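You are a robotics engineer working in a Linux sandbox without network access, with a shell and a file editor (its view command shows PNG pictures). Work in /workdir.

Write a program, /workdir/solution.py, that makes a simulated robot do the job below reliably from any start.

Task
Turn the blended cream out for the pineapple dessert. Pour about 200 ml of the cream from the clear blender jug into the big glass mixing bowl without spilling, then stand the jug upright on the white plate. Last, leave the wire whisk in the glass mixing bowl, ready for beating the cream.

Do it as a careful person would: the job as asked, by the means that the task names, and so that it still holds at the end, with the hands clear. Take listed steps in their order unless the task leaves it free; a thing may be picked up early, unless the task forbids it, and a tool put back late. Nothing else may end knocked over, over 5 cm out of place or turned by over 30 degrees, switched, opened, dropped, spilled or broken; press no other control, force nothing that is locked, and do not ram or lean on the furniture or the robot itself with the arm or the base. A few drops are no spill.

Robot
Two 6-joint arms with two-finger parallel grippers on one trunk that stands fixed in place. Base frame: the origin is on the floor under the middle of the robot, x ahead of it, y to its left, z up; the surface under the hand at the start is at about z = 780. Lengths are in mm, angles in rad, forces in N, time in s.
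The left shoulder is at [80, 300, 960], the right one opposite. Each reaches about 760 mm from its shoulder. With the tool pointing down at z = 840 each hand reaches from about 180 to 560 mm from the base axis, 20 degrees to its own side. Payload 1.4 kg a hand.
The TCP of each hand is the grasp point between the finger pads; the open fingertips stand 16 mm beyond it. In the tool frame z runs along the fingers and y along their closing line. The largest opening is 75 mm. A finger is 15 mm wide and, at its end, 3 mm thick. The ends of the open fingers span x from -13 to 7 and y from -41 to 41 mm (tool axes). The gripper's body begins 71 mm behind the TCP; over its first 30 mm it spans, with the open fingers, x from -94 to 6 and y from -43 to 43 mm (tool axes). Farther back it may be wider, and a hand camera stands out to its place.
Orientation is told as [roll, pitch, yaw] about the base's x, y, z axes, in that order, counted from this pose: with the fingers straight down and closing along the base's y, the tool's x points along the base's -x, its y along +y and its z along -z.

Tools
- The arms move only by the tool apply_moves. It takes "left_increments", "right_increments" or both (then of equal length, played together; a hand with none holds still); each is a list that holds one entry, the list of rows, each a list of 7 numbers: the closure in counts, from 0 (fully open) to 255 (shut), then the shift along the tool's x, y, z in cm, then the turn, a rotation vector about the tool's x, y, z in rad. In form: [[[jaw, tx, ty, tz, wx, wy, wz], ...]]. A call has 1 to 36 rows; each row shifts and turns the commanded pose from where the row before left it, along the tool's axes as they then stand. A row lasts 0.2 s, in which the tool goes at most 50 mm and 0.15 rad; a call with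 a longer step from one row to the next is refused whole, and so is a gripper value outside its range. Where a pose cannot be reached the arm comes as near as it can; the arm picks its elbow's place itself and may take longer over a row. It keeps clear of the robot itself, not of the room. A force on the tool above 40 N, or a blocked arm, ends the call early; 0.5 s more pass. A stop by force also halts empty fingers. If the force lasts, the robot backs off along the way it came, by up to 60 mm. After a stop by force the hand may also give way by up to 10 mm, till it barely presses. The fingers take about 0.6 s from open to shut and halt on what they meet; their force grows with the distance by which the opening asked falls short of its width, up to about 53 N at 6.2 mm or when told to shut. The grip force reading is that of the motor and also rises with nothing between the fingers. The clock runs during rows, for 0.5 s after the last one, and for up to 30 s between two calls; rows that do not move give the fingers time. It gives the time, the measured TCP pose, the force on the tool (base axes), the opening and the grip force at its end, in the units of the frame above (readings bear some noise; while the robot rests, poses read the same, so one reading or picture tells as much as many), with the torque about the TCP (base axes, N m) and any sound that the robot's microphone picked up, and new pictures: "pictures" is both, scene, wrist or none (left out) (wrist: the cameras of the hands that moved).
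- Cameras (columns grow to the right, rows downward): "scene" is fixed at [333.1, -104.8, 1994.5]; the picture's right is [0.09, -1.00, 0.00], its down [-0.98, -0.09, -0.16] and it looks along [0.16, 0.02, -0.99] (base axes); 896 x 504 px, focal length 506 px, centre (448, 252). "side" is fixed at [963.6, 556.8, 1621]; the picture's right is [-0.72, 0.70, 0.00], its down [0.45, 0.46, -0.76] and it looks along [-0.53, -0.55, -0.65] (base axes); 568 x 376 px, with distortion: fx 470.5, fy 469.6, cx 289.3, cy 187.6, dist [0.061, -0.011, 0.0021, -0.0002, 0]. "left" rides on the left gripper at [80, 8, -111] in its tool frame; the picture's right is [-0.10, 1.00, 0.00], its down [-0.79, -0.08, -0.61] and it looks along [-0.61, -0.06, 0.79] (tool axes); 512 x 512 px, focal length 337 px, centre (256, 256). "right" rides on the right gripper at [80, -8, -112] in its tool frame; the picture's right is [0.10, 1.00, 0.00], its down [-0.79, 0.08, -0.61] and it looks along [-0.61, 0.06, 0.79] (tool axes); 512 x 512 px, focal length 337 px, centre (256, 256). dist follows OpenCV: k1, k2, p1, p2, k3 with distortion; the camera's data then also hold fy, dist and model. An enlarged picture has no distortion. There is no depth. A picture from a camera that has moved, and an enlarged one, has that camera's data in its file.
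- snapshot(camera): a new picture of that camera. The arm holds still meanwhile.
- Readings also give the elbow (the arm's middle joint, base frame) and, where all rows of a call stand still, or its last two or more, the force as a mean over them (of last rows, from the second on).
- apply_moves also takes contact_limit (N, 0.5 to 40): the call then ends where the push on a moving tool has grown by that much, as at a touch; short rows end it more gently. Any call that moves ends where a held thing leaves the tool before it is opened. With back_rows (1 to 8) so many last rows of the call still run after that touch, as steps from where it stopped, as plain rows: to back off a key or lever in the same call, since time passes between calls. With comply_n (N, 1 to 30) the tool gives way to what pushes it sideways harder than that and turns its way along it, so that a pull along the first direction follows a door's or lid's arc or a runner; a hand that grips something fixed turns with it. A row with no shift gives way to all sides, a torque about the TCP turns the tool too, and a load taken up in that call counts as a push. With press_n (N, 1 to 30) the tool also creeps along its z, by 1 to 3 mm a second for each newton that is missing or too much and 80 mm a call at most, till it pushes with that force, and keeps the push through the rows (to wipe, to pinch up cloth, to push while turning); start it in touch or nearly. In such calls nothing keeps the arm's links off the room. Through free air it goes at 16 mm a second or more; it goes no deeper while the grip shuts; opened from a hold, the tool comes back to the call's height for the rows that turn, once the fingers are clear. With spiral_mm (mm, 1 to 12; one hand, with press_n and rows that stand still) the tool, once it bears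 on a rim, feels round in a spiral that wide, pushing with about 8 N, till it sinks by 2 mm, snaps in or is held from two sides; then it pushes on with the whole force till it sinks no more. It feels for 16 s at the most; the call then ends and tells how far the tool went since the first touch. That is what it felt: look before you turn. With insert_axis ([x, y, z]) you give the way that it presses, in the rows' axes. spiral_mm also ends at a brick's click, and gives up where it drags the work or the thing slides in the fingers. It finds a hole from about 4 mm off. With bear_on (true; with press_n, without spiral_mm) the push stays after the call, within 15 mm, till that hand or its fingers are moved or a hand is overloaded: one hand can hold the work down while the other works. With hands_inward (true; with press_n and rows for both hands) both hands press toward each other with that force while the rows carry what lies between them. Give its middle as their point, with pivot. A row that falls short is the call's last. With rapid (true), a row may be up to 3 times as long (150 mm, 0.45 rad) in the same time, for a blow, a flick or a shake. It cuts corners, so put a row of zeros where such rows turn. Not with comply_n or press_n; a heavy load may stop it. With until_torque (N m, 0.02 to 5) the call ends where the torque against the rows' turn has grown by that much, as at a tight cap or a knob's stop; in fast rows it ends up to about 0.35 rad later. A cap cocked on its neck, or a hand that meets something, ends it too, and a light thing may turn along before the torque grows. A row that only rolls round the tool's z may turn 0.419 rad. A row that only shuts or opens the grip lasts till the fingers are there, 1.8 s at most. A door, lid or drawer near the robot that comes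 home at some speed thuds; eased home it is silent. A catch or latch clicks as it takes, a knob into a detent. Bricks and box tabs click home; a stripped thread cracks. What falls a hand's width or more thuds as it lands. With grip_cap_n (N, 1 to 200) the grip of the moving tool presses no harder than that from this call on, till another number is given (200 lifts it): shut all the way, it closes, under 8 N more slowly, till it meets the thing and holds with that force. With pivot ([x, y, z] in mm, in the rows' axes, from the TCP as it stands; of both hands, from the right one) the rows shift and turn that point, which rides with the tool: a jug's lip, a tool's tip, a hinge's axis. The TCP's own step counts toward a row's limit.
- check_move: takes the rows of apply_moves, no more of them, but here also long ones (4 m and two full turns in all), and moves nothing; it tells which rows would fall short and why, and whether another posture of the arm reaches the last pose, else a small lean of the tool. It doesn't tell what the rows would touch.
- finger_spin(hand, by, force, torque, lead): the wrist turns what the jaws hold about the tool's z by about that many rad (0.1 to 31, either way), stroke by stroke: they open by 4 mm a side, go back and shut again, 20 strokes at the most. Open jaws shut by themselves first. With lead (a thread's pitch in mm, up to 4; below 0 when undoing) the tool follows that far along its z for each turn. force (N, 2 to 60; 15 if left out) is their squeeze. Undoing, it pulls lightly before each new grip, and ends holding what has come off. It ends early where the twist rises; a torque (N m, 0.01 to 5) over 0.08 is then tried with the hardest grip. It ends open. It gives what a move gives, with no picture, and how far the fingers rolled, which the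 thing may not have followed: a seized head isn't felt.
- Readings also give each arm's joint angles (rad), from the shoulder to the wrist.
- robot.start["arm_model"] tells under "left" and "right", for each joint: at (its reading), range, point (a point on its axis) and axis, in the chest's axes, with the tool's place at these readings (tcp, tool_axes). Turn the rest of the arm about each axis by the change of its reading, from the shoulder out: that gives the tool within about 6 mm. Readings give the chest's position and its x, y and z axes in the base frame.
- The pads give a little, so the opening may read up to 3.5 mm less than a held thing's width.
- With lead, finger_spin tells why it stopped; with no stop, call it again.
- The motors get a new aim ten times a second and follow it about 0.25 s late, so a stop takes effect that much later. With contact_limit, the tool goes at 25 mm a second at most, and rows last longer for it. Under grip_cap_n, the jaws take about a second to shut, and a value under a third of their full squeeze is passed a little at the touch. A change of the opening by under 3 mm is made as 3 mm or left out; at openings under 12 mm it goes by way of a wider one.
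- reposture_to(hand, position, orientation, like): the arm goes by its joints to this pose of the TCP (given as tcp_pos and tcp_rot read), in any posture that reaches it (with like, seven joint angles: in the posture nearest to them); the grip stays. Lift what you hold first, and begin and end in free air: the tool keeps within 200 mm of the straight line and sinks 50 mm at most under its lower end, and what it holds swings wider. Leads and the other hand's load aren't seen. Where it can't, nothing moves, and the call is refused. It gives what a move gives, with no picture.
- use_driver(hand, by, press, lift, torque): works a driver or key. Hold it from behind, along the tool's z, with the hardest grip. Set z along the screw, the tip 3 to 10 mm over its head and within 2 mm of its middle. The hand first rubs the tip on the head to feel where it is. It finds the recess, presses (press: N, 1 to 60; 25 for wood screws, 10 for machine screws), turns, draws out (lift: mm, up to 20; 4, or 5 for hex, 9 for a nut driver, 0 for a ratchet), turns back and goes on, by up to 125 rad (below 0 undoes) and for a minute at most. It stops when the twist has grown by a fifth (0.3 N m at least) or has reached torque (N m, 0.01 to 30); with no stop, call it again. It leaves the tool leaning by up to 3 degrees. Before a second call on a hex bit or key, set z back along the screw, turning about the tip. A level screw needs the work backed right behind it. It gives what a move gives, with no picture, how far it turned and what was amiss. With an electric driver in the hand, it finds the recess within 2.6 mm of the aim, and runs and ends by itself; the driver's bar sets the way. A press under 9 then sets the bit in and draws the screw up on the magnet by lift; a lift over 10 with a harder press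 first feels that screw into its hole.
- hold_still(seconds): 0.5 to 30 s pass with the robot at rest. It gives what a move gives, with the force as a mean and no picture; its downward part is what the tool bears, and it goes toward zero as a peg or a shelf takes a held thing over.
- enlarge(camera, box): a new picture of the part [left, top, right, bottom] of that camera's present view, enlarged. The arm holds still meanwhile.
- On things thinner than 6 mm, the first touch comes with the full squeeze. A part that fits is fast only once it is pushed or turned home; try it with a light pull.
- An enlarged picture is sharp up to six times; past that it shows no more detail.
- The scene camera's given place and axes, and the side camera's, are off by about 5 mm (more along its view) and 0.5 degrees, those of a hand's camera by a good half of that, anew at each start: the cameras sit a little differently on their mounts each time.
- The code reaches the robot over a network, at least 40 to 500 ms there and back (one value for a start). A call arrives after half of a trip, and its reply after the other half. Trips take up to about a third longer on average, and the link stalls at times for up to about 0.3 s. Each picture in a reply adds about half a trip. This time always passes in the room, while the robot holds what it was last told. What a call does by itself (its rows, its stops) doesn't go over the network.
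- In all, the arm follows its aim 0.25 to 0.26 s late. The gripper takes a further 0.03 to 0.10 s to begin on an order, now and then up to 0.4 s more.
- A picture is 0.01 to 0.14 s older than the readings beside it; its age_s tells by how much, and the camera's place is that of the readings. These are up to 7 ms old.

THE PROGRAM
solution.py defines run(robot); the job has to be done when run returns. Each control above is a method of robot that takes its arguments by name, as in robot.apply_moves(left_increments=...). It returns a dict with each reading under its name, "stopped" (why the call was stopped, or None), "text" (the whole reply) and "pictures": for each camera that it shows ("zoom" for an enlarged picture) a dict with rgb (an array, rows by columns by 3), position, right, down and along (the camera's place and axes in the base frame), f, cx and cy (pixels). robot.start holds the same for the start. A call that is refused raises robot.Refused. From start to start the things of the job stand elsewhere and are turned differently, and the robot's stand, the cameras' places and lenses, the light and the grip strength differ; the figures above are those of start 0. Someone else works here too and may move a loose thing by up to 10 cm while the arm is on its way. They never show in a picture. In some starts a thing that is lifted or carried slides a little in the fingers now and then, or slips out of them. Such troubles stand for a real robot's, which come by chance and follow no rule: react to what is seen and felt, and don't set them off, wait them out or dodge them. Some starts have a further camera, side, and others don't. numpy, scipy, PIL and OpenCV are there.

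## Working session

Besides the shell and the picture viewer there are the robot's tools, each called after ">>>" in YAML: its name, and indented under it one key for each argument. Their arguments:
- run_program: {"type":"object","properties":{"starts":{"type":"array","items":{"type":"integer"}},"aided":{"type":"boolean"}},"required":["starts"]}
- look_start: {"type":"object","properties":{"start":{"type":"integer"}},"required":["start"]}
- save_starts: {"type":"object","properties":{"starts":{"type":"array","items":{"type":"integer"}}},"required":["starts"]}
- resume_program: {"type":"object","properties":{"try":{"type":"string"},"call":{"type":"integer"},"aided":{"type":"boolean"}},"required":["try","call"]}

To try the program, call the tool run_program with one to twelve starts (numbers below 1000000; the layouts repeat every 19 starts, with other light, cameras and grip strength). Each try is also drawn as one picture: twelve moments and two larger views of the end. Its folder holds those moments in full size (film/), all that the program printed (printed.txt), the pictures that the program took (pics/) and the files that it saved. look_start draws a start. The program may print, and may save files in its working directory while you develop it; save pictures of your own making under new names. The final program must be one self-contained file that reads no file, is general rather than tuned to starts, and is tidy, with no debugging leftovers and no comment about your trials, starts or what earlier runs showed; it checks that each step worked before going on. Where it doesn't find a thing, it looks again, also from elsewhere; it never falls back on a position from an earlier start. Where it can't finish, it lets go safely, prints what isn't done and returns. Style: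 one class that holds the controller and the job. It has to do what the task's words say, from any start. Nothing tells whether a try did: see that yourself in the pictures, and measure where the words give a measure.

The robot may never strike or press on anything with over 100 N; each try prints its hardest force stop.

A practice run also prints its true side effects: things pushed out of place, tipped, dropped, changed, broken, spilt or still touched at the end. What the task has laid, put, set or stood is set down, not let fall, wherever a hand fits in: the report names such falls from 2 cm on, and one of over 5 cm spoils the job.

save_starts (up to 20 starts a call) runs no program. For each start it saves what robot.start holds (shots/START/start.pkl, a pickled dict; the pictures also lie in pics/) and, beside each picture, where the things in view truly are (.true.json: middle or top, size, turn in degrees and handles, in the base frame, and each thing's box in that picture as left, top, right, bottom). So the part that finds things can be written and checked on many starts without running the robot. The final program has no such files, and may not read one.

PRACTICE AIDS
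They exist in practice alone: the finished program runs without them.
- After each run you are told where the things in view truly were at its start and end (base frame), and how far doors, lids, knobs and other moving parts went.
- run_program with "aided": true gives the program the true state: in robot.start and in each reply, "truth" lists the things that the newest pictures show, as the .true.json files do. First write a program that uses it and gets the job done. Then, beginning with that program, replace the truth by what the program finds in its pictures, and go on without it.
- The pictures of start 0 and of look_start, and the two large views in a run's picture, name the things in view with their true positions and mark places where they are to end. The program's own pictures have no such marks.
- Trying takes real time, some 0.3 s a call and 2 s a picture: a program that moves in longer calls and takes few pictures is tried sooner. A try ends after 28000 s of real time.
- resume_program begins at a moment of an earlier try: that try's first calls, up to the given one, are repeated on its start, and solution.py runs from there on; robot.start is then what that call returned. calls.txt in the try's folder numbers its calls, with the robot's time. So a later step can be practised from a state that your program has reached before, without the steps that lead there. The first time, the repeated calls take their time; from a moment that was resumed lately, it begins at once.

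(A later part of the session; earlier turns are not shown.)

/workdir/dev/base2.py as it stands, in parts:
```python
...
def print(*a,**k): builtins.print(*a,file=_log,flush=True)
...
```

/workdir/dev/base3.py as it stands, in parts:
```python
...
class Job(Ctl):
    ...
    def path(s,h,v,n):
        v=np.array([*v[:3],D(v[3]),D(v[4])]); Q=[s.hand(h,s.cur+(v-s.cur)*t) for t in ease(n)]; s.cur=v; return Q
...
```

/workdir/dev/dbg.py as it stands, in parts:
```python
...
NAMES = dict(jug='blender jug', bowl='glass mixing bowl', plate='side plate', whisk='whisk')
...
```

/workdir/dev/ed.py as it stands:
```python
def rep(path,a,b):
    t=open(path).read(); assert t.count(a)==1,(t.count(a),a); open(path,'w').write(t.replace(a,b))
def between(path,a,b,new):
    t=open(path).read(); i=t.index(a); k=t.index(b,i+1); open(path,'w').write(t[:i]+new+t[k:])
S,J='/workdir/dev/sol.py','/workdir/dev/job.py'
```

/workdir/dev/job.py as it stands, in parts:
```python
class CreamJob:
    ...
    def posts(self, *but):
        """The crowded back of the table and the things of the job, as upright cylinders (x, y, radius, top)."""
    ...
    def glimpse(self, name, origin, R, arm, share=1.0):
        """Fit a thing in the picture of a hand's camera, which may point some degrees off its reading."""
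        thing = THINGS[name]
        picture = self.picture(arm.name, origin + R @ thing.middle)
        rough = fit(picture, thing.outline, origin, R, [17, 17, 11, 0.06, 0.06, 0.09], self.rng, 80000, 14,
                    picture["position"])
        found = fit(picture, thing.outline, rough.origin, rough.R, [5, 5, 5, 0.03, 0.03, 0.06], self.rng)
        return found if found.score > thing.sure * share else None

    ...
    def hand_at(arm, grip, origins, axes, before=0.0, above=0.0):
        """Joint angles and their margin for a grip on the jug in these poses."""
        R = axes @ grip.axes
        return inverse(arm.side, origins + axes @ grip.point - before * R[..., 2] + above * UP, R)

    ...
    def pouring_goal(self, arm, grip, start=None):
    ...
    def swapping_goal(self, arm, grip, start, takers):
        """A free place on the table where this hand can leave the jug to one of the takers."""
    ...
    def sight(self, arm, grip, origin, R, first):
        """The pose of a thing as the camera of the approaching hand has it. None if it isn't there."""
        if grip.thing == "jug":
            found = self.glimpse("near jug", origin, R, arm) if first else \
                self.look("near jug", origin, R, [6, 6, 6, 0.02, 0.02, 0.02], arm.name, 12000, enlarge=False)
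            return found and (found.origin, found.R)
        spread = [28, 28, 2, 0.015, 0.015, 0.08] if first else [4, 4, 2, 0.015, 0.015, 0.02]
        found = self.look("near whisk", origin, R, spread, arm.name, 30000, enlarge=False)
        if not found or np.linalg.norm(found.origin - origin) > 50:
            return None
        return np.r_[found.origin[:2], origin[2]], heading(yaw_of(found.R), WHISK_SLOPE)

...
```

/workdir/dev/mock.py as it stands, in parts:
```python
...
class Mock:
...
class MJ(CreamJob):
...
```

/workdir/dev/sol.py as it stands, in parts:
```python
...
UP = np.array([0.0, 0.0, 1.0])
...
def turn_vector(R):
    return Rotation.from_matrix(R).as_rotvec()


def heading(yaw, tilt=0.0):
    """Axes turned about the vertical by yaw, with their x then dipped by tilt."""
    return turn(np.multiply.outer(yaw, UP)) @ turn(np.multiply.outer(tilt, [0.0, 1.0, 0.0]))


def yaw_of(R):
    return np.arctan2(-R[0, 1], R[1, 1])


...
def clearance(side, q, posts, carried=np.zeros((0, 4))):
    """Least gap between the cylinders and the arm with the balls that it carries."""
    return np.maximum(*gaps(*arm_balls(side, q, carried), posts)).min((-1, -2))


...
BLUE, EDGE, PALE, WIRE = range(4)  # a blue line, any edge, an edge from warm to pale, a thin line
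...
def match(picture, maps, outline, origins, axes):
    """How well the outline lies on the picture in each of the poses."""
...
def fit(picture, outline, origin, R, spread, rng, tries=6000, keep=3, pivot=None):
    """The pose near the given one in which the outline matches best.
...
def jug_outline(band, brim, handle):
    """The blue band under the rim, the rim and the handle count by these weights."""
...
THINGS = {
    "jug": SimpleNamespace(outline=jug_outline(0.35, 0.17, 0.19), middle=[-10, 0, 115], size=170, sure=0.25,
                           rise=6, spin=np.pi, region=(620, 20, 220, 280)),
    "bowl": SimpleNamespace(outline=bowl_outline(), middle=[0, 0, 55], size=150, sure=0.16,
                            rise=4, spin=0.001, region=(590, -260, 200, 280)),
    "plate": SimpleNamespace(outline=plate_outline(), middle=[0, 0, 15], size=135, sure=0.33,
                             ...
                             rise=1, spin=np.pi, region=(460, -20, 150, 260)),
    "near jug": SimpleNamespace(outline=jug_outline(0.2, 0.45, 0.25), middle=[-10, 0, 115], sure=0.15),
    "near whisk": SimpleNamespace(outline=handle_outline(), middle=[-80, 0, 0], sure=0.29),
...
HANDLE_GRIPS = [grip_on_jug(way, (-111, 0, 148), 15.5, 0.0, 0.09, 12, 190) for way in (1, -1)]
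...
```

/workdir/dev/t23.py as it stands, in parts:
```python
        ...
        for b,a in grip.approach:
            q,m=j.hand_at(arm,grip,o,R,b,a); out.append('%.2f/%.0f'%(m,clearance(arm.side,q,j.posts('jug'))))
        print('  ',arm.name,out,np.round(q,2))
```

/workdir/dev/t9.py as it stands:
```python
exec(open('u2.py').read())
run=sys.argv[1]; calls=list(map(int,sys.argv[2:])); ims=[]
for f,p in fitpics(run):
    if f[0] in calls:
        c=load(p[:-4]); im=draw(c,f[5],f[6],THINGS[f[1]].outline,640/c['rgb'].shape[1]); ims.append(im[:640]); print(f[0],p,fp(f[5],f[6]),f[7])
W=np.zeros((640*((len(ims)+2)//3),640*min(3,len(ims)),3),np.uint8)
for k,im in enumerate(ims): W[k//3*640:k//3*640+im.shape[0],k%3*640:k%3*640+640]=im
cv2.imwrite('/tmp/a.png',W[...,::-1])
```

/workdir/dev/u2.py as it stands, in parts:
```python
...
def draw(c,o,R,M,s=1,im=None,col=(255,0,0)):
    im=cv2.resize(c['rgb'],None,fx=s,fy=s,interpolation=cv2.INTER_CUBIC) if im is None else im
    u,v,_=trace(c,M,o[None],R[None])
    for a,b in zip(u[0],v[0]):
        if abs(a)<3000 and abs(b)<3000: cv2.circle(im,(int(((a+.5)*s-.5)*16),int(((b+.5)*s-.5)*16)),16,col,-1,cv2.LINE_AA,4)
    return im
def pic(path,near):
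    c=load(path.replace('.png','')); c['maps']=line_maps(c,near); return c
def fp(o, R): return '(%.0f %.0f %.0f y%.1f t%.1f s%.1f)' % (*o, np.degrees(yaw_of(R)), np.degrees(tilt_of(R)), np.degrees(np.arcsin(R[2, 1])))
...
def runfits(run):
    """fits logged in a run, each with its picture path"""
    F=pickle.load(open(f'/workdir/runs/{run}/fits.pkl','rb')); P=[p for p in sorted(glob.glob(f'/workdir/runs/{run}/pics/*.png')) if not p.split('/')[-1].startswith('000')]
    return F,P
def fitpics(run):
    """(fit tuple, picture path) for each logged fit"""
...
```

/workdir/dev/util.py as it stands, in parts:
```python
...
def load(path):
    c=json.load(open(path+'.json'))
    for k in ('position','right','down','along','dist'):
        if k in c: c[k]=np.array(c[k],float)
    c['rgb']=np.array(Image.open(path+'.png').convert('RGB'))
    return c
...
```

```bash
cd /workdir/runs; sed -n '/fetch_jug/,$p' 035_start1015/log.txt | grep -v "scan\|search" | head -50 | cut -c1-150; echo ======; sed -n '/CHECKPOINT pour_cream/,$p' 035_start52/log.txt | head -60 | cut -c1-150
```

```text
  [18|39s] fetch_jug pouring_goal
    [19] fit jug f2053 (698 53 766 y-18.4 t-0.1 s0.3) 0.451 d [  2.  -1. -14.] [ 0.3 -0.1  0.2]
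        [21] fit bowl f337 (651 -182 784 y-0.1 t-2.8 s-4.7) 0.348 d [61. 78.  4.] [-4.7 -2.8 -0. ]
      [23] fit bowl f2705 (617 -167 766 y-0.1 t-0.1 s0.7) 0.289 d [-34.  15. -14.] [ 0.7 -0.1  0. ]
        [24] fit plate f923 (502 351 772 y0.0 t0.1 s0.1) 0.442 d [-38.  71.  -8.] [0.1 0.1 0. ]
      [25] fit plate f2006 (510 341 765 y0.0 t-0.3 s0.7) 0.443 d [  8. -10. -15.] [ 0.7 -0.3  0. ]
        [27] fit whisk f337 (473 17 815 y86.8 t-4.3 s-1.6) 0.487 d [14. 37. 15.] [ 5.1 -1.3 86.6]
      [29] fit whisk f1808 (440 29 799 y87.7 t-5.3 s0.1) 0.422 d [10. 34. -2.] [ 0.2 -1.1  0.9]
    [29|63s] take_jug left RIM_GRIPS16
      [29|63s] reach_for left RIM_GRIPS16
        [31] fit jug f2053 (698 53 767 y-18.6 t-0.1 s0.2) 0.438 d [ -1.   0. -13.] [ 0.2 -0.1 -0.2]
        [33] fit near jug f337 (708 56 799 y-19.1 t-4.2 s-0.6) 0.360 d [ 8.  6. 19.] [-0.6 -4.2 -0.7]
        [33] fit near jug f337 (708 56 799 y-19.1 t-4.2 s-0.5) 0.366 d [ 0.  0. -0.] [ 0.1 -0.   0. ]
        [35] fit near jug f337 (706 56 799 y-19.4 t-4.0 s-0.7) 0.322 d [-2. -1.  0.] [-0.2  0.2 -0.3]
        reach_for -> True
      [39] fit jug f2053 (708 52 768 y-25.1 t-0.9 s1.1) 0.370 d [  9.   3. -12.] [ 1.  -1.  -6.7]
    [39|90s] put_back
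      [39|90s] let_go left RIM_GRIPS16
  !! RAISED there is no place to pass the jug on
[46|105s] pour_cream
  [46|105s] fetch_jug pouring_goal
    [47] fit jug f2053 (710 51 767 y-25.0 t-0.0 s0.2) 0.443 d [ 11.   2. -13.] [ 0.2 -0.1 -6.6]
    [48] fit bowl f2644 (616 -165 766 y-0.3 t0.1 s0.3) 0.348 d [ -1.   2. -14.] [ 0.3  0.1 -0.1]
    [49] fit plate f2029 (511 339 764 y1.2 t-0.5 s0.5) 0.449 d [  1.  -2. -16.] [ 0.5 -0.5  1.1]
    [50] fit whisk f1771 (439 32 799 y88.1 t-5.9 s0.3) 0.369 d [ 3.  1. -1.] [ 0.4 -1.7  0.5]
    [50|105s] take_jug left RIM_GRIPS17
      [50|105s] reach_for left RIM_GRIPS17
        [52] fit jug f2065 (709 53 767 y-25.2 t-0.2 s0.3) 0.443 d [ -1.   1. -13.] [ 0.3 -0.2 -0.2]
        [54] fit near jug f337 (721 51 798 y-26.4 t-4.2 s-0.3) 0.344 d [10.  5. 18.] [-0.4 -4.2 -1.4]
        [54] fit near jug f337 (721 51 798 y-26.5 t-4.3 s-0.4) 0.350 d [-0. -0.  0.] [-0.1 -0.  -0.1]
        [56] fit near jug f337 (719 56 800 y-25.9 t-4.0 s-0.0) 0.330 d [-3.  3.  1.] [0.4 0.2 0.5]
        reach_for -> True
      [60] fit jug f2065 (729 48 768 y-29.0 t-0.6 s2.1) 0.331 d [ 19.   5. -12.] [ 2.1 -0.7 -4. ]
    [60|135s] put_back
      [60|135s] let_go left RIM_GRIPS17
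  !! RAISED there is no place to pass the jug on
[67|150s] pour_cream
  [67|150s] fetch_jug pouring_goal
    [68] fit jug f2065 (729 50 767 y-25.9 t-0.1 s0.2) 0.388 d [ 18.   7. -13.] [ 0.2 -0.1 -0.9]
    [69] fit bowl f2644 (615 -163 767 y0.9 t0.2 s0.7) 0.337 d [ -1.   3. -13.] [0.7 0.2 1.2]
    [70] fit plate f2029 (511 339 764 y1.1 t-0.6 s0.4) 0.439 d [  1.  -0. -16.] [ 0.4 -0.6 -0.1]
    [71] fit whisk f1780 (440 26 798 y87.4 t-5.2 s0.0) 0.399 d [-6. -1. -1.] [-0.1 -1.  -0.8]
  !! RAISED no hand can get at the jug
[71|150s] pour_cream
  [71|150s] fetch_jug pouring_goal
    [72] fit jug f2077 (729 50 767 y-25.7 t-0.1 s0.2) 0.386 d [  0.   0. -13.] [ 0.2 -0.1  0.2]
    [73] fit bowl f2644 (614 -160 768 y2.8 t0.3 s0.8) 0.343 d [ -1.   2. -12.] [0.8 0.3 1.9]
    [74] fit plate f2029 (512 338 764 y1.1 t-0.6 s0.4) 0.446 d [  0.  -1. -16.] [ 0.4 -0.6  0. ]
    [75] fit whisk f1780 (440 28 799 y87.1 t-5.0 s0.4) 0.382 d [ 2.  1. -1.] [ 0.3 -0.9 -0.3]
  !! RAISED no hand can get at the jug
======
CHECKPOINT pour_cream call 63
[63|173s] place_jug
  [64] fit plate f1403 (560 310 777 y0.6 t-0.5 s0.4) 0.706 d [ 0.  1. -3.] [ 0.4 -0.5  0.6]
  [64|173s] fetch_jug plate_goal
    [64|173s] set_down [650 100 810 y100.0 t0.0]
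      [64|173s] carry [650 100 780 y100.0 t0.0]
        [65] right at [676. -24. 944.] err [-2. -1. -1.] [-0.8  1.  -0.1] lag 3 gap 14.6 F [-1.0, -0.8, 1.6]
      [65|185s] let_go right HANDLE_GRIPS1
        [66] right at [675. -23. 944.] err [-1.  1.  0.] [-0.1 -0.1  0.2] lag 1 gap 14.6 F [2.4, 1.8, -0.7]
        [67] right at [675. -24. 943.] err [-0. -0. -1.] [-0.1  0.1 -0.1] lag 1 gap 39.6 F [-0.1, -0.8, 0.6]
        [68] right at [637. -32. 946.] err [ 2. -0. -9.] [-0.7  1.   0.2] lag 9 gap 39.6 F [6.0, 2.3, -2.1]
        [69] right at [616. -37. 961.] err [ 1. -1. -8.] [-0.6  0.9  0.1] lag 8 gap 39.6 F [5.7, 3.1, -2.8]
        [70] right at [595. -40. 993.] err [ 3.  1. -2.] [-0.  -0.2  0.2] lag 4 gap 39.6 F [5.3, 2.8, -2.1]
    [73] fit jug f1288 (646 88 771 y104.9 t-0.1 s-0.2) 0.444 d [-11.   6.  -9.] [-0.2 -0.1  4.9]
    [74] fit bowl f1915 (673 -191 771 y-0.0 t-0.0 s1.0) 0.199 d [ 1.  9. -9.] [ 1. -0. -0.]
    [75] fit plate f1403 (559 309 776 y0.6 t-0.5 s0.4) 0.693 d [-0. -0. -4.] [ 0.4 -0.5 -0. ]
    [76] fit whisk f1396 (497 -24 799 y97.6 t-4.3 s0.1) 0.381 d [ 1.  1. -0.] [ 0.1 -0.1 -0.7]
    [76|202s] take_jug left HANDLE_GRIPS1
      [76|202s] reach_for left HANDLE_GRIPS1
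        [78] fit jug f1306 (646 89 772 y105.0 t-0.2 s-0.1) 0.454 d [ 1.  0. -8.] [-0.1 -0.2  0.1]
        [79] left at [604. -37. 996.] err [-0.  1. 12.] [-0.7 -0.5 -0.1] lag 12 gap 40.0 F [-0.5, 0.3, 1.8]
        [80] fit near jug f337 (644 83 792 y105.5 t1.8 s0.1) 0.180 d [-5.  4. 12.] [0.1 1.8 0.6]
        [80] fit near jug f337 (644 83 792 y105.5 t1.8 s0.1) 0.185 d [-0.  0. -0.] [0. 0. 0.]
        [81] left at [622. -33. 980.] err [-2. -0.  8.] [-0.1 -0.4 -0. ] lag 8 gap 40.0 F [-1.1, -0.4, -0.1]
        [82] fit near jug f337 (640 85 794 y105.9 t1.9 s0.2) 0.129 d [4. 3. 2.] [0.1 0.1 0.3]
        [83] left at [606. -40. 995.] err [ 3. -1. -5.] [ 0.2  0.2 -0.2] lag 6 gap 40.0 F [5.0, -3.9, -1.1]
        reach_for -> False
      [85|239s] view_jug
        [86] fit jug f1306 (645 88 771 y105.1 t-0.2 s-0.1) 0.457 d [-0.  1. -9.] [-0.1 -0.2  0.2]
        [87] fit jug f1171 (648 89 768 y106.3 t-0.4 s-0.1) 0.460 d [ 1. -3. -3.] [-0.  -0.3  1.2]
        [89] fit jug f337 (678 81 816 y104.9 t-0.9 s-5.3) 0.207 d [-15. -30.  36.] [-5.3 -0.9 -0.2]
        [89] fit jug f337 (678 81 816 y104.9 t-0.9 s-5.3) 0.214 d [-0. -0. -0.] [-0. -0. -0.]
        [91] fit jug f909 (681 82 816 y104.8 t-0.8 s-6.0) 0.423 d [-0. -3. -0.] [-0.7  0.  -0.2]
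        [94] fit jug f337 (652 89 790 y106.6 t0.3 s-1.5) 0.382 d [-0. -6. 10.] [-1.5  0.3  1.5]
        [94] fit jug f337 (653 90 789 y106.8 t0.3 s-1.8) 0.383 d [ 0. -1. -0.] [-0.3 -0.1  0.2]
        [96] fit jug f960 (651 90 789 y107.6 t0.3 s-1.4) 0.494 d [1. 1. 0.] [ 0.5 -0.   0.7]
        [97] fit jug f1306 (645 87 771 y105.2 t-0.3 s-0.2) 0.460 d [-1.  0. -1.] [-0.1 -0.2  2.1]
        [97] fit jug f1171 (648 89 768 y106.4 t-0.4 s-0.1) 0.462 d [-0.  0. -0.] [0. 0. 2.]
        [97] fit jug f909 (681 82 816 y104.7 t-0.9 s-6.0) 0.423 d [-0. -0. -0.] [ 0. -0.  2.]
        [97] fit jug f960 (651 90 789 y108.8 t0.2 s-1.4) 0.502 d [ 0. -0. -0.] [-0.1 -0.1  3.3]
        view_jug -> ((645 87 771 y105.2 t-0.3 s-0.2) 0.460, (648 89 768 y106.4 t-0.4 s-0.1) 0.462, (681 82 816 y104.7 t-0.9 s-6.0) 0.423, (651 90 789 
  !! RAISED the jug was not where the hand went for it
[97|268s] place_jug
  [98] fit jug f1312 (645 87 771 y105.0 t-0.2 s-0.2) 0.459 d [ 0. -0. -9.] [-0.2 -0.2 -0.2]
  [99] fit plate f1403 (559 309 776 y0.5 t-0.5 s0.4) 0.693 d [-0. -0. -4.] [ 0.4 -0.5 -0.1]
  [99|268s] fetch_jug plate_goal
    [100] fit jug f1312 (645 87 771 y105.0 t-0.2 s-0.1) 0.457 d [ 0.  0. -9.] [-0.1 -0.2  0. ]
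    [101] fit bowl f1902 (674 -192 771 y-1.6 t-0.2 s1.0) 0.205 d [ 1. -1. -9.] [ 1.  -0.2 -1.6]
    [102] fit plate f1403 (559 310 776 y0.3 t-0.5 s0.4) 0.693 d [ 0.  0. -4.] [ 0.4 -0.5 -0.2]
    [103] fit whisk f1396 (497 -28 799 y98.4 t-4.5 s-0.2) 0.386 d [-4.  1. -1.] [-0.2 -0.3  0.8]
    [103|268s] take_jug left HANDLE_GRIPS1
      [103|268s] reach_for left HANDLE_GRIPS1
        [105] fit jug f1312 (646 88 771 y105.0 t-0.2 s-0.1) 0.454 d [ 1. -0. -9.] [-0.1 -0.2 -0. ]
        [106] left at [604. -39. 998.] err [ 0.  0. 13.] [-0.9 -0.7  0. ] lag 13 gap 40.0 F [0.9, -1.3, 2.0]
        [107] fit near jug f337 (649 82 793 y106.4 t2.5 s0.1) 0.181 d [-6. -3. 13.] [0.1 2.5 1.4]
        [107] fit near jug f337 (649 82 793 y106.4 t2.6 s0.1) 0.188 d [-0.  0. -0.] [0. 0. 0.]
        [108] left at [628. -33. 983.] err [-3. -1.  8.] [-0.3 -0.5 -0.2] lag 9 gap 40.0 F [-4.6, 4.6, -0.2]
        [109] fit near jug f337 (642 85 796 y106.0 t2.5 s1.0) 0.120 d [4. 6. 3.] [ 0.9 -0.1 -0.4]
        [110] left at [612. -39. 997.] err [ 3. -1. -6.] [ 0.2  0.2 -0.5] lag 7 gap 40.0 F [5.9, -4.6, -1.6]
        reach_for -> False
```

```bash
cd /workdir/dev; python t9.py 035_start52 80 82 109 >/dev/null; python - <<'E'
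import cv2
a=cv2.imread('/tmp/a.png'); cv2.imwrite('/tmp/a.png',cv2.resize(a,None,fx=.75,fy=.75,interpolation=cv2.INTER_AREA))
E
grep -h "fit near jug" ../runs/03[35]*/log.txt | awk '{print $(NF-8), $0}' | grep -o ") 0\.[0-9]*" | sort | awk '{printf "%s ", $2}' | head -c 600
```

```text
0.115 0.119 0.120 0.127 0.129 0.129 0.130 0.172 0.174 0.176 0.178 0.180 0.180 0.180 0.181 0.181 0.183 0.185 0.186 0.188 0.191 0.198 0.200 0.200 0.207 0.208 0.211 0.213 0.220 0.224 0.227 0.235 0.236 0.237 0.237 0.238 0.238 0.240 0.240 0.241 0.242 0.243 0.243 0.243 0.245 0.246 0.248 0.250 0.252 0.252 0.253 0.255 0.256 0.256 0.256 0.256 0.257 0.257 0.258 0.259 0.260 0.261 0.263 0.263 0.265 0.266 0.269 0.269 0.273 0.273 0.274 0.276 0.277 0.277 0.280 0.280 0.282 0.283 0.283 0.287 0.287 0.289 0.290 0.292 0.293 0.293 0.294 0.294 0.295 0.296 0.299 0.300 0.301 0.302 0.304 0.305 0.305 0.306 0.306 0.307 
```

View /tmp/a.png

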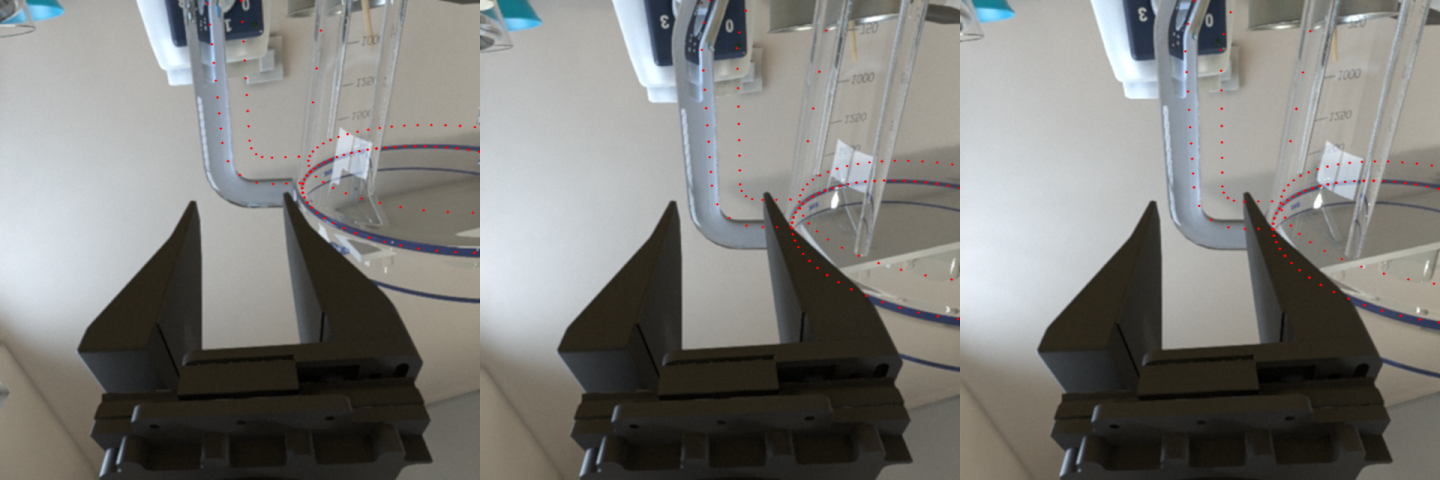

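```bash
cd /workdir/dev; cat > t26.py <<'E'
exec(open('u2.py').read())
T=THINGS['near jug']
for f,p in fitpics('035_start52'):
    if f[1]=='near jug' and f[4][0]>10:
        c=pic(p,f[2]+f[3]@T.middle); print(p[-14:],fp(f[2],f[3]),'was',fp(f[5],f[6]),round(f[7],3))
        for sp in ([25,25,25,.08,.08,.1],):
            r=fit(c,T.outline,f[2],f[3],sp,rng,300000,30,c['position']); r2=fit(c,T.outline,r.origin,r.R,[5,5,5,.03,.03,.06],rng); print('   wide',fp(r2.origin,r2.R),round(r.score,3),round(r2.score,3))
        r=fit(c,T.outline,f[5]+17.5*UP,f[6],[10,10,4,.03,.03,.06],rng,12000); print('   hop',fp(r.origin,r.R),round(r.score,3))
        if f[0]>110: break
E
python t26.py
```

```text
/044_right.png (753 61 780 y94.9 t-0.0 s0.0) was (752 50 789 y96.9 t0.6 s-1.3) 0.324
   wide (752 50 789 y96.9 t0.9 s-1.4) 0.326 0.33
   hop (753 50 790 y97.8 t0.9 s-1.1) 0.287
s/104_left.png (646 88 780 y104.9 t-0.0 s0.0) was (644 83 792 y105.5 t1.8 s0.1) 0.18
   wide (630 70 797 y108.4 t1.7 s-2.4) 0.214 0.22
   hop (632 67 801 y109.9 t2.4 s-1.0) 0.173
s/136_left.png (645 87 780 y105.0 t-0.0 s0.0) was (649 82 793 y106.4 t2.5 s0.1) 0.181
   wide (629 69 796 y110.5 t2.1 s-2.6) 0.206 0.211
   hop (639 62 806 y114.3 t4.2 s0.7) 0.142
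```

```bash
cd /workdir/dev; cat > t27.py <<'E'
exec(open('u2.py').read())
T=THINGS['near jug']; ims=[]
for f,p in fitpics('035_start52'):
    if f[1]=='near jug' and f[0]==80 and f[4][0]>10:
        c=pic(p,f[2]+f[3]@T.middle)
        r=fit(c,T.outline,f[2],f[3],[25,25,25,.08,.08,.1],rng,200000,20,c['position']); r=fit(c,T.outline,r.origin,r.R,[8,8,8,.05,.05,.1],rng,20000,6); print(fp(r.origin,r.R),r.score)
        ims=[draw(c,r.origin,r.R,T.outline,2)[:760,200:],cv2.resize(np.repeat((c['maps'][2,BLUE].max(0).astype(float)*400).clip(0,255).astype(np.uint8)[1:-1,1:-1,None],3,2),None,fx=2,fy=2)[:760,200:]]
        M=T.outline; k=np.cumsum([0,48,64,64,32,32,48,20])
        for nm,a,b in zip('band brim rimedge floor foot handle wall'.split(),k,k[1:]):
            print(nm,[ '%.3f'%match(c,c['maps'][2],M[a:b],o[None],R[None])[0] for o,R in ((r.origin,r.R),(f[5],f[6]))],round(M[a:b,9].sum(),2))
cv2.imwrite('/tmp/a.png',np.hstack(ims)[...,::-1])
E
python t27.py
```

```text
(629 67 796 y110.2 t2.5 s-2.7) 0.21964324502035013
band ['0.060', '-0.001'] 0.2
brim ['0.067', '0.140'] 0.45
rimedge ['0.013', '0.018'] 0.1
floor ['0.000', '0.000'] 0.08
foot ['0.000', '0.000'] 0.08
handle ['0.078', '0.027'] 0.25
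wall ['0.002', '0.001'] 0.07
```

View /tmp/a.png

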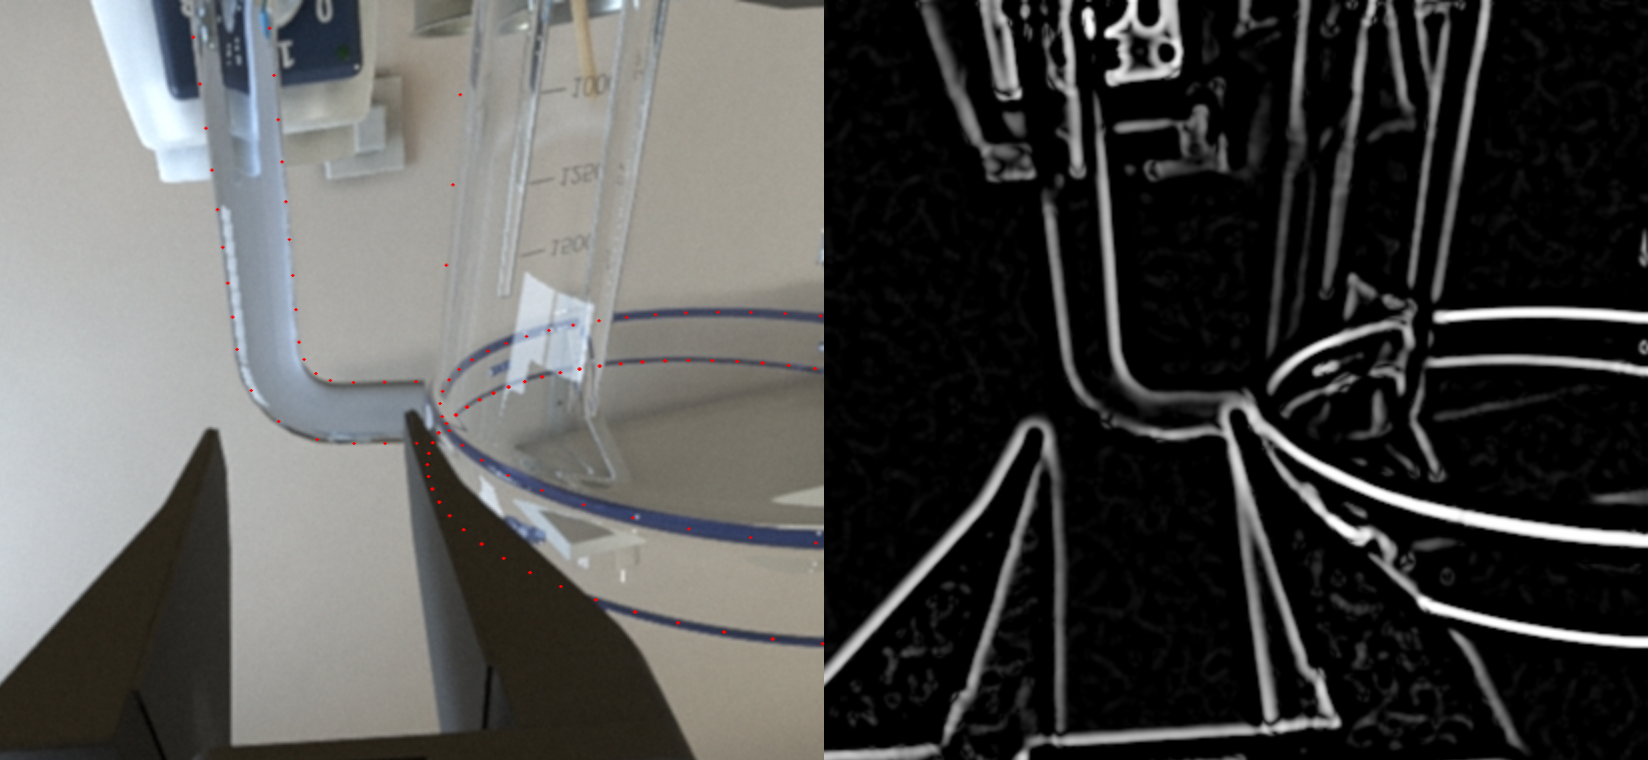

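```bash
cd /workdir/dev; cat > t28.py <<'E'
exec(open('u2.py').read())
import os
part=int(sys.argv[1]); items=[]
for run in sorted(glob.glob('../runs/03[0-5]*')):
    if not os.path.exists(run+'/fits.pkl'): continue
    n=0; prev=None
    F,P=runfits(run[8:]); C=[json.load(open(p[:-4]+'.json')) for p in P]
    for k,f in enumerate(F):
        first=f[9]['f']<400 and f[1] in('jug','near jug') and 'near' in f[1] and f[4][0]>10
        if f[1]=='jug' and f[9]['f']<400 and f[9]['position'][2]<1050 and f[4][0]>10: first=True
        if first and n<5:
            p=[p for p,c in zip(P,C) if np.allclose(c['position'],f[9]['position'],atol=.06) and c['f']<400]
            if p: items.append((p[0],f[2],f[3])); n+=1
print(len(items))
out=[]
ref=jug_outline(.3,.3,.4)
for p,o,R in items[part::2]:
    c=pic(p,o+R@[-10,0,115])
    r=fit(c,ref,o,R,[22,22,16,.07,.07,.1],rng,200000,24,c['position']); r=fit(c,ref,r.origin,r.R,[6,6,6,.04,.04,.08],rng,12000,4)
    out.append((p,o,R,r.origin,r.R,r.score))
pickle.dump(out,open(f'/tmp/near{part}.pkl','wb'))
E
time (python t28.py 0 & python t28.py 1; wait); python - <<'E'
exec(open('/workdir/dev/u2.py').read())
A=pickle.load(open('/tmp/near0.pkl','rb'))+pickle.load(open('/tmp/near1.pkl','rb')); pickle.dump(A,open('/workdir/dev/near.pkl','wb'))
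print(np.sort([round(a[5],2) for a in A]))
D=np.array([np.r_[a[3]+a[4]@[-111,0,148]-a[1]-a[2]@[-111,0,148],np.degrees(turn_vector(a[4]@a[2].T))] for a in A]); print(D.std(0),np.abs(D).max(0))
ims=[cv2.resize(draw(load(a[0][:-4]),a[3],a[4],THINGS['near jug'].outline),(380,380),interpolation=cv2.INTER_AREA) for a in sorted(A,key=lambda a:a[5])[:8]]
cv2.imwrite('/tmp/a.png',np.vstack([np.hstack(ims[:4]),np.hstack(ims[4:])])[...,::-1])
E
```

```text
71
71
[0.26 0.26 0.26 0.26 0.27 0.27 0.27 0.28 0.28 0.29 0.29 0.29 0.29 0.29 0.29 0.29 0.3  0.3  0.3  0.3  0.3  0.3  0.3  0.31 0.31 0.31 0.31 0.31 0.31 0.32 0.32 0.32 0.32 0.32 0.32 0.32 0.33 0.33 0.33
 0.33 0.33 0.33 0.33 0.33 0.33 0.34 0.34 0.34 0.34 0.34 0.34 0.34 0.35 0.35 0.35 0.35 0.35 0.35 0.35 0.35 0.36 0.36 0.36 0.36 0.36 0.37 0.37 0.37 0.37 0.4  0.47]
[ 9.82 10.74 15.63  2.67  2.16  2.78] [20.16 32.46 35.17  7.38  5.39  8.71]
real	6m29.178s
user	12m24.594s
sys	0m11.724s
```

View /tmp/a.png

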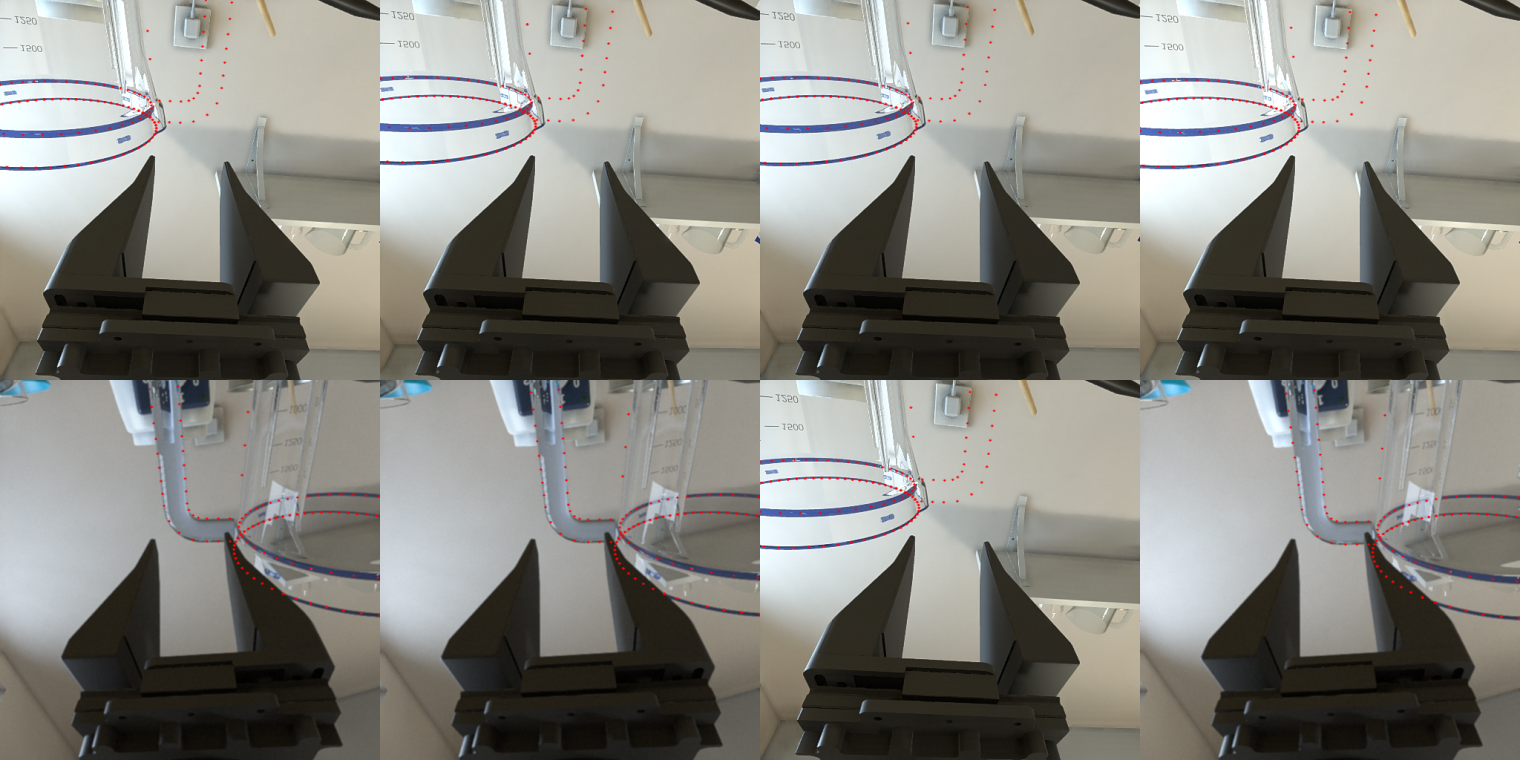

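```bash
cd /workdir/dev; cat > t29.py <<'E'
exec(open('u2.py').read())
A=pickle.load(open('near.pkl','rb')); part=int(sys.argv[1]); ref=jug_outline(.3,.3,.4); out=[]
def dist(o,R,a): return np.linalg.norm(o+R@[-30,0,200]-a[3]-a[4]@[-30,0,200])
for a in A[part::2]:
    p,o,R=a[:3]; c=pic(p,o+R@[-10,0,115]); t=time.process_time()
    r=fit(c,ref,o,R,[20,20,15,.06,.06,.09],rng,100000,14,c['position']); r=fit(c,ref,r.origin,r.R,[5,5,5,.03,.03,.06],rng); t=time.process_time()-t
    wrong=[fit(c,ref,a[3]+s*17.5*UP,a[4],[6,6,3,.02,.02,.05],rng,3000,2) for s in(1,-1)]
    out.append((dist(r.origin,r.R,a),r.score,a[5],max([w.score for w in wrong if dist(w.origin,w.R,a)>8],default=0),t,p[8:]))
pickle.dump(out,open(f'/tmp/r{part}.pkl','wb'))
E
time (python t29.py 0 & python t29.py 1; wait); python - <<'E'
import pickle,numpy as np
O=pickle.load(open('/tmp/r0.pkl','rb'))+pickle.load(open('/tmp/r1.pkl','rb'))
for o in O:
    if o[0]>4: print(np.round(o[:5],2),o[5])
print('wrong',np.sort(np.round([o[3] for o in O],2))[-20:],'ratio',np.sort(np.round([o[3]/o[2] for o in O],2))[-10:],'cpu',np.mean([o[4] for o in O]))
E
```

```text
[4.8  0.27 0.27 0.16 6.22] /runs/035_start52/pics/167_left.png
[7.02 0.32 0.33 0.17 5.81] /runs/033_start41/pics/160_left.png
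wrong [0.18 0.18 0.18 0.18 0.18 0.18 0.18 0.18 0.19 0.19 0.19 0.19 0.19 0.2
 0.2  0.21 0.21 0.27 0.28 0.29] ratio [0.58 0.59 0.59 0.6  0.6  0.6  0.62 0.62 0.81 0.85] cpu 5.802878313887325
real	4m17.801s
user	7m30.703s
sys	0m47.233s
```

```bash
cd /workdir/dev; python - <<'E'
from ed import *
rep(S,'jug_outline(0.2, 0.45, 0.25), middle=[-10, 0, 115], sure=0.15','jug_outline(0.3, 0.3, 0.4), middle=[-10, 0, 115], sure=0.18')
rep(J,"[17, 17, 11, 0.06, 0.06, 0.09], self.rng, 80000, 14,","[20, 20, 15, 0.06, 0.06, 0.09], self.rng, 100000, 14,")
rep(J,"arm.name, 12000, enlarge=False)","arm.name, 12000, 0.75, False)")
E
cat > t30.py <<'E'
__name__='x'; exec(open('mock.py').read())
for o,y in (([689,69],-19),([698,53],-18.4),([710,51],-25),([729,50],-26)):
    r=Mock(8); j=MJ(r); r.job=j
    for n in NAMES: j.seen[n]=r.world[n]
    j.seen['jug']=np.r_[o,780.],heading(np.radians(y))
    j.back=748; o,R=j.seen['jug']
    print(o)
    takers=[t for t in product(j.arms.values(),HANDLE_GRIPS) if j.pouring_goal(*t)]; print([(t[0].name,t[1] is HANDLE_GRIPS[0]) for t in takers])
    for arm,grip in product(j.arms.values(),HANDLE_GRIPS):
        out=[]
        for b,a in grip.approach:
            q,m=j.hand_at(arm,grip,o,R,b,a); out.append('%.2f/%.0f'%(m,clearance(arm.side,q,j.posts('jug'))))
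        if m>-.3: print('  ',arm.name,grip is HANDLE_GRIPS[0],out,np.round(q,2),j.pouring_goal(arm,grip,np.r_[o,yaw_of(R),0]),j.swapping_goal(arm,grip,np.r_[o,yaw_of(R),0],takers))
E
python t30.py | cut -c1-330
```

```text
[689.  69. 780.]
[('right', True), ('right', False)]
   right True ['0.57/159', '0.69/19', '0.72/8', '0.75/20', '0.60/50'] [ 0.51  1.    1.25 -0.56  0.73 -0.08] namespace(pose=array([388.92, -62.25, 899.14,  -0.44,   1.  ]), merit=np.float64(1.0)) namespace(pose=array([575.  , 175.  , 810.  ,  -0.87,  -0.  ]), merit=np.float64(0.2939693797688888))
[698.  53. 780.]
[('right', True), ('right', False)]
   right True ['0.54/159', '0.64/19', '0.67/-9', '0.70/0', '0.59/31'] [ 0.47  1.    1.25 -0.55  0.78 -0.09] namespace(pose=array([388.92, -62.25, 899.14,  -0.44,   1.  ]), merit=np.float64(1.0)) namespace(pose=array([575.  , 175.  , 810.  ,  -0.87,  -0.  ]), merit=np.float64(0.28956543771419635))
[710.  51. 780.]
[('right', True), ('right', False)]
   right True ['0.55/159', '0.80/19', '0.83/2', '0.79/14', '0.53/42'] [ 0.49  1.04  1.18 -0.54  0.64 -0.07] namespace(pose=array([388.92, -62.25, 899.14,  -0.44,   1.  ]), merit=np.float64(1.0)) namespace(pose=array([575.  , 175.  , 810.  ,  -0.87,  -0.  ]), merit=np.float64(0.28710289519493826))
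[729.  50. 780.]
[('right', True), ('right', False)]
   right True ['0.44/159', '0.81/19', '0.76/-5', '0.65/8', '0.39/39'] [ 0.48  1.11  1.03 -0.46  0.63 -0.07] namespace(pose=array([388.92, -62.25, 899.14,  -0.44,   1.  ]), merit=np.float64(1.0)) namespace(pose=array([575.  , 175.  , 810.  ,  -0.87,  -0.  ]), merit=np.float64(0.2834995946881014))
```

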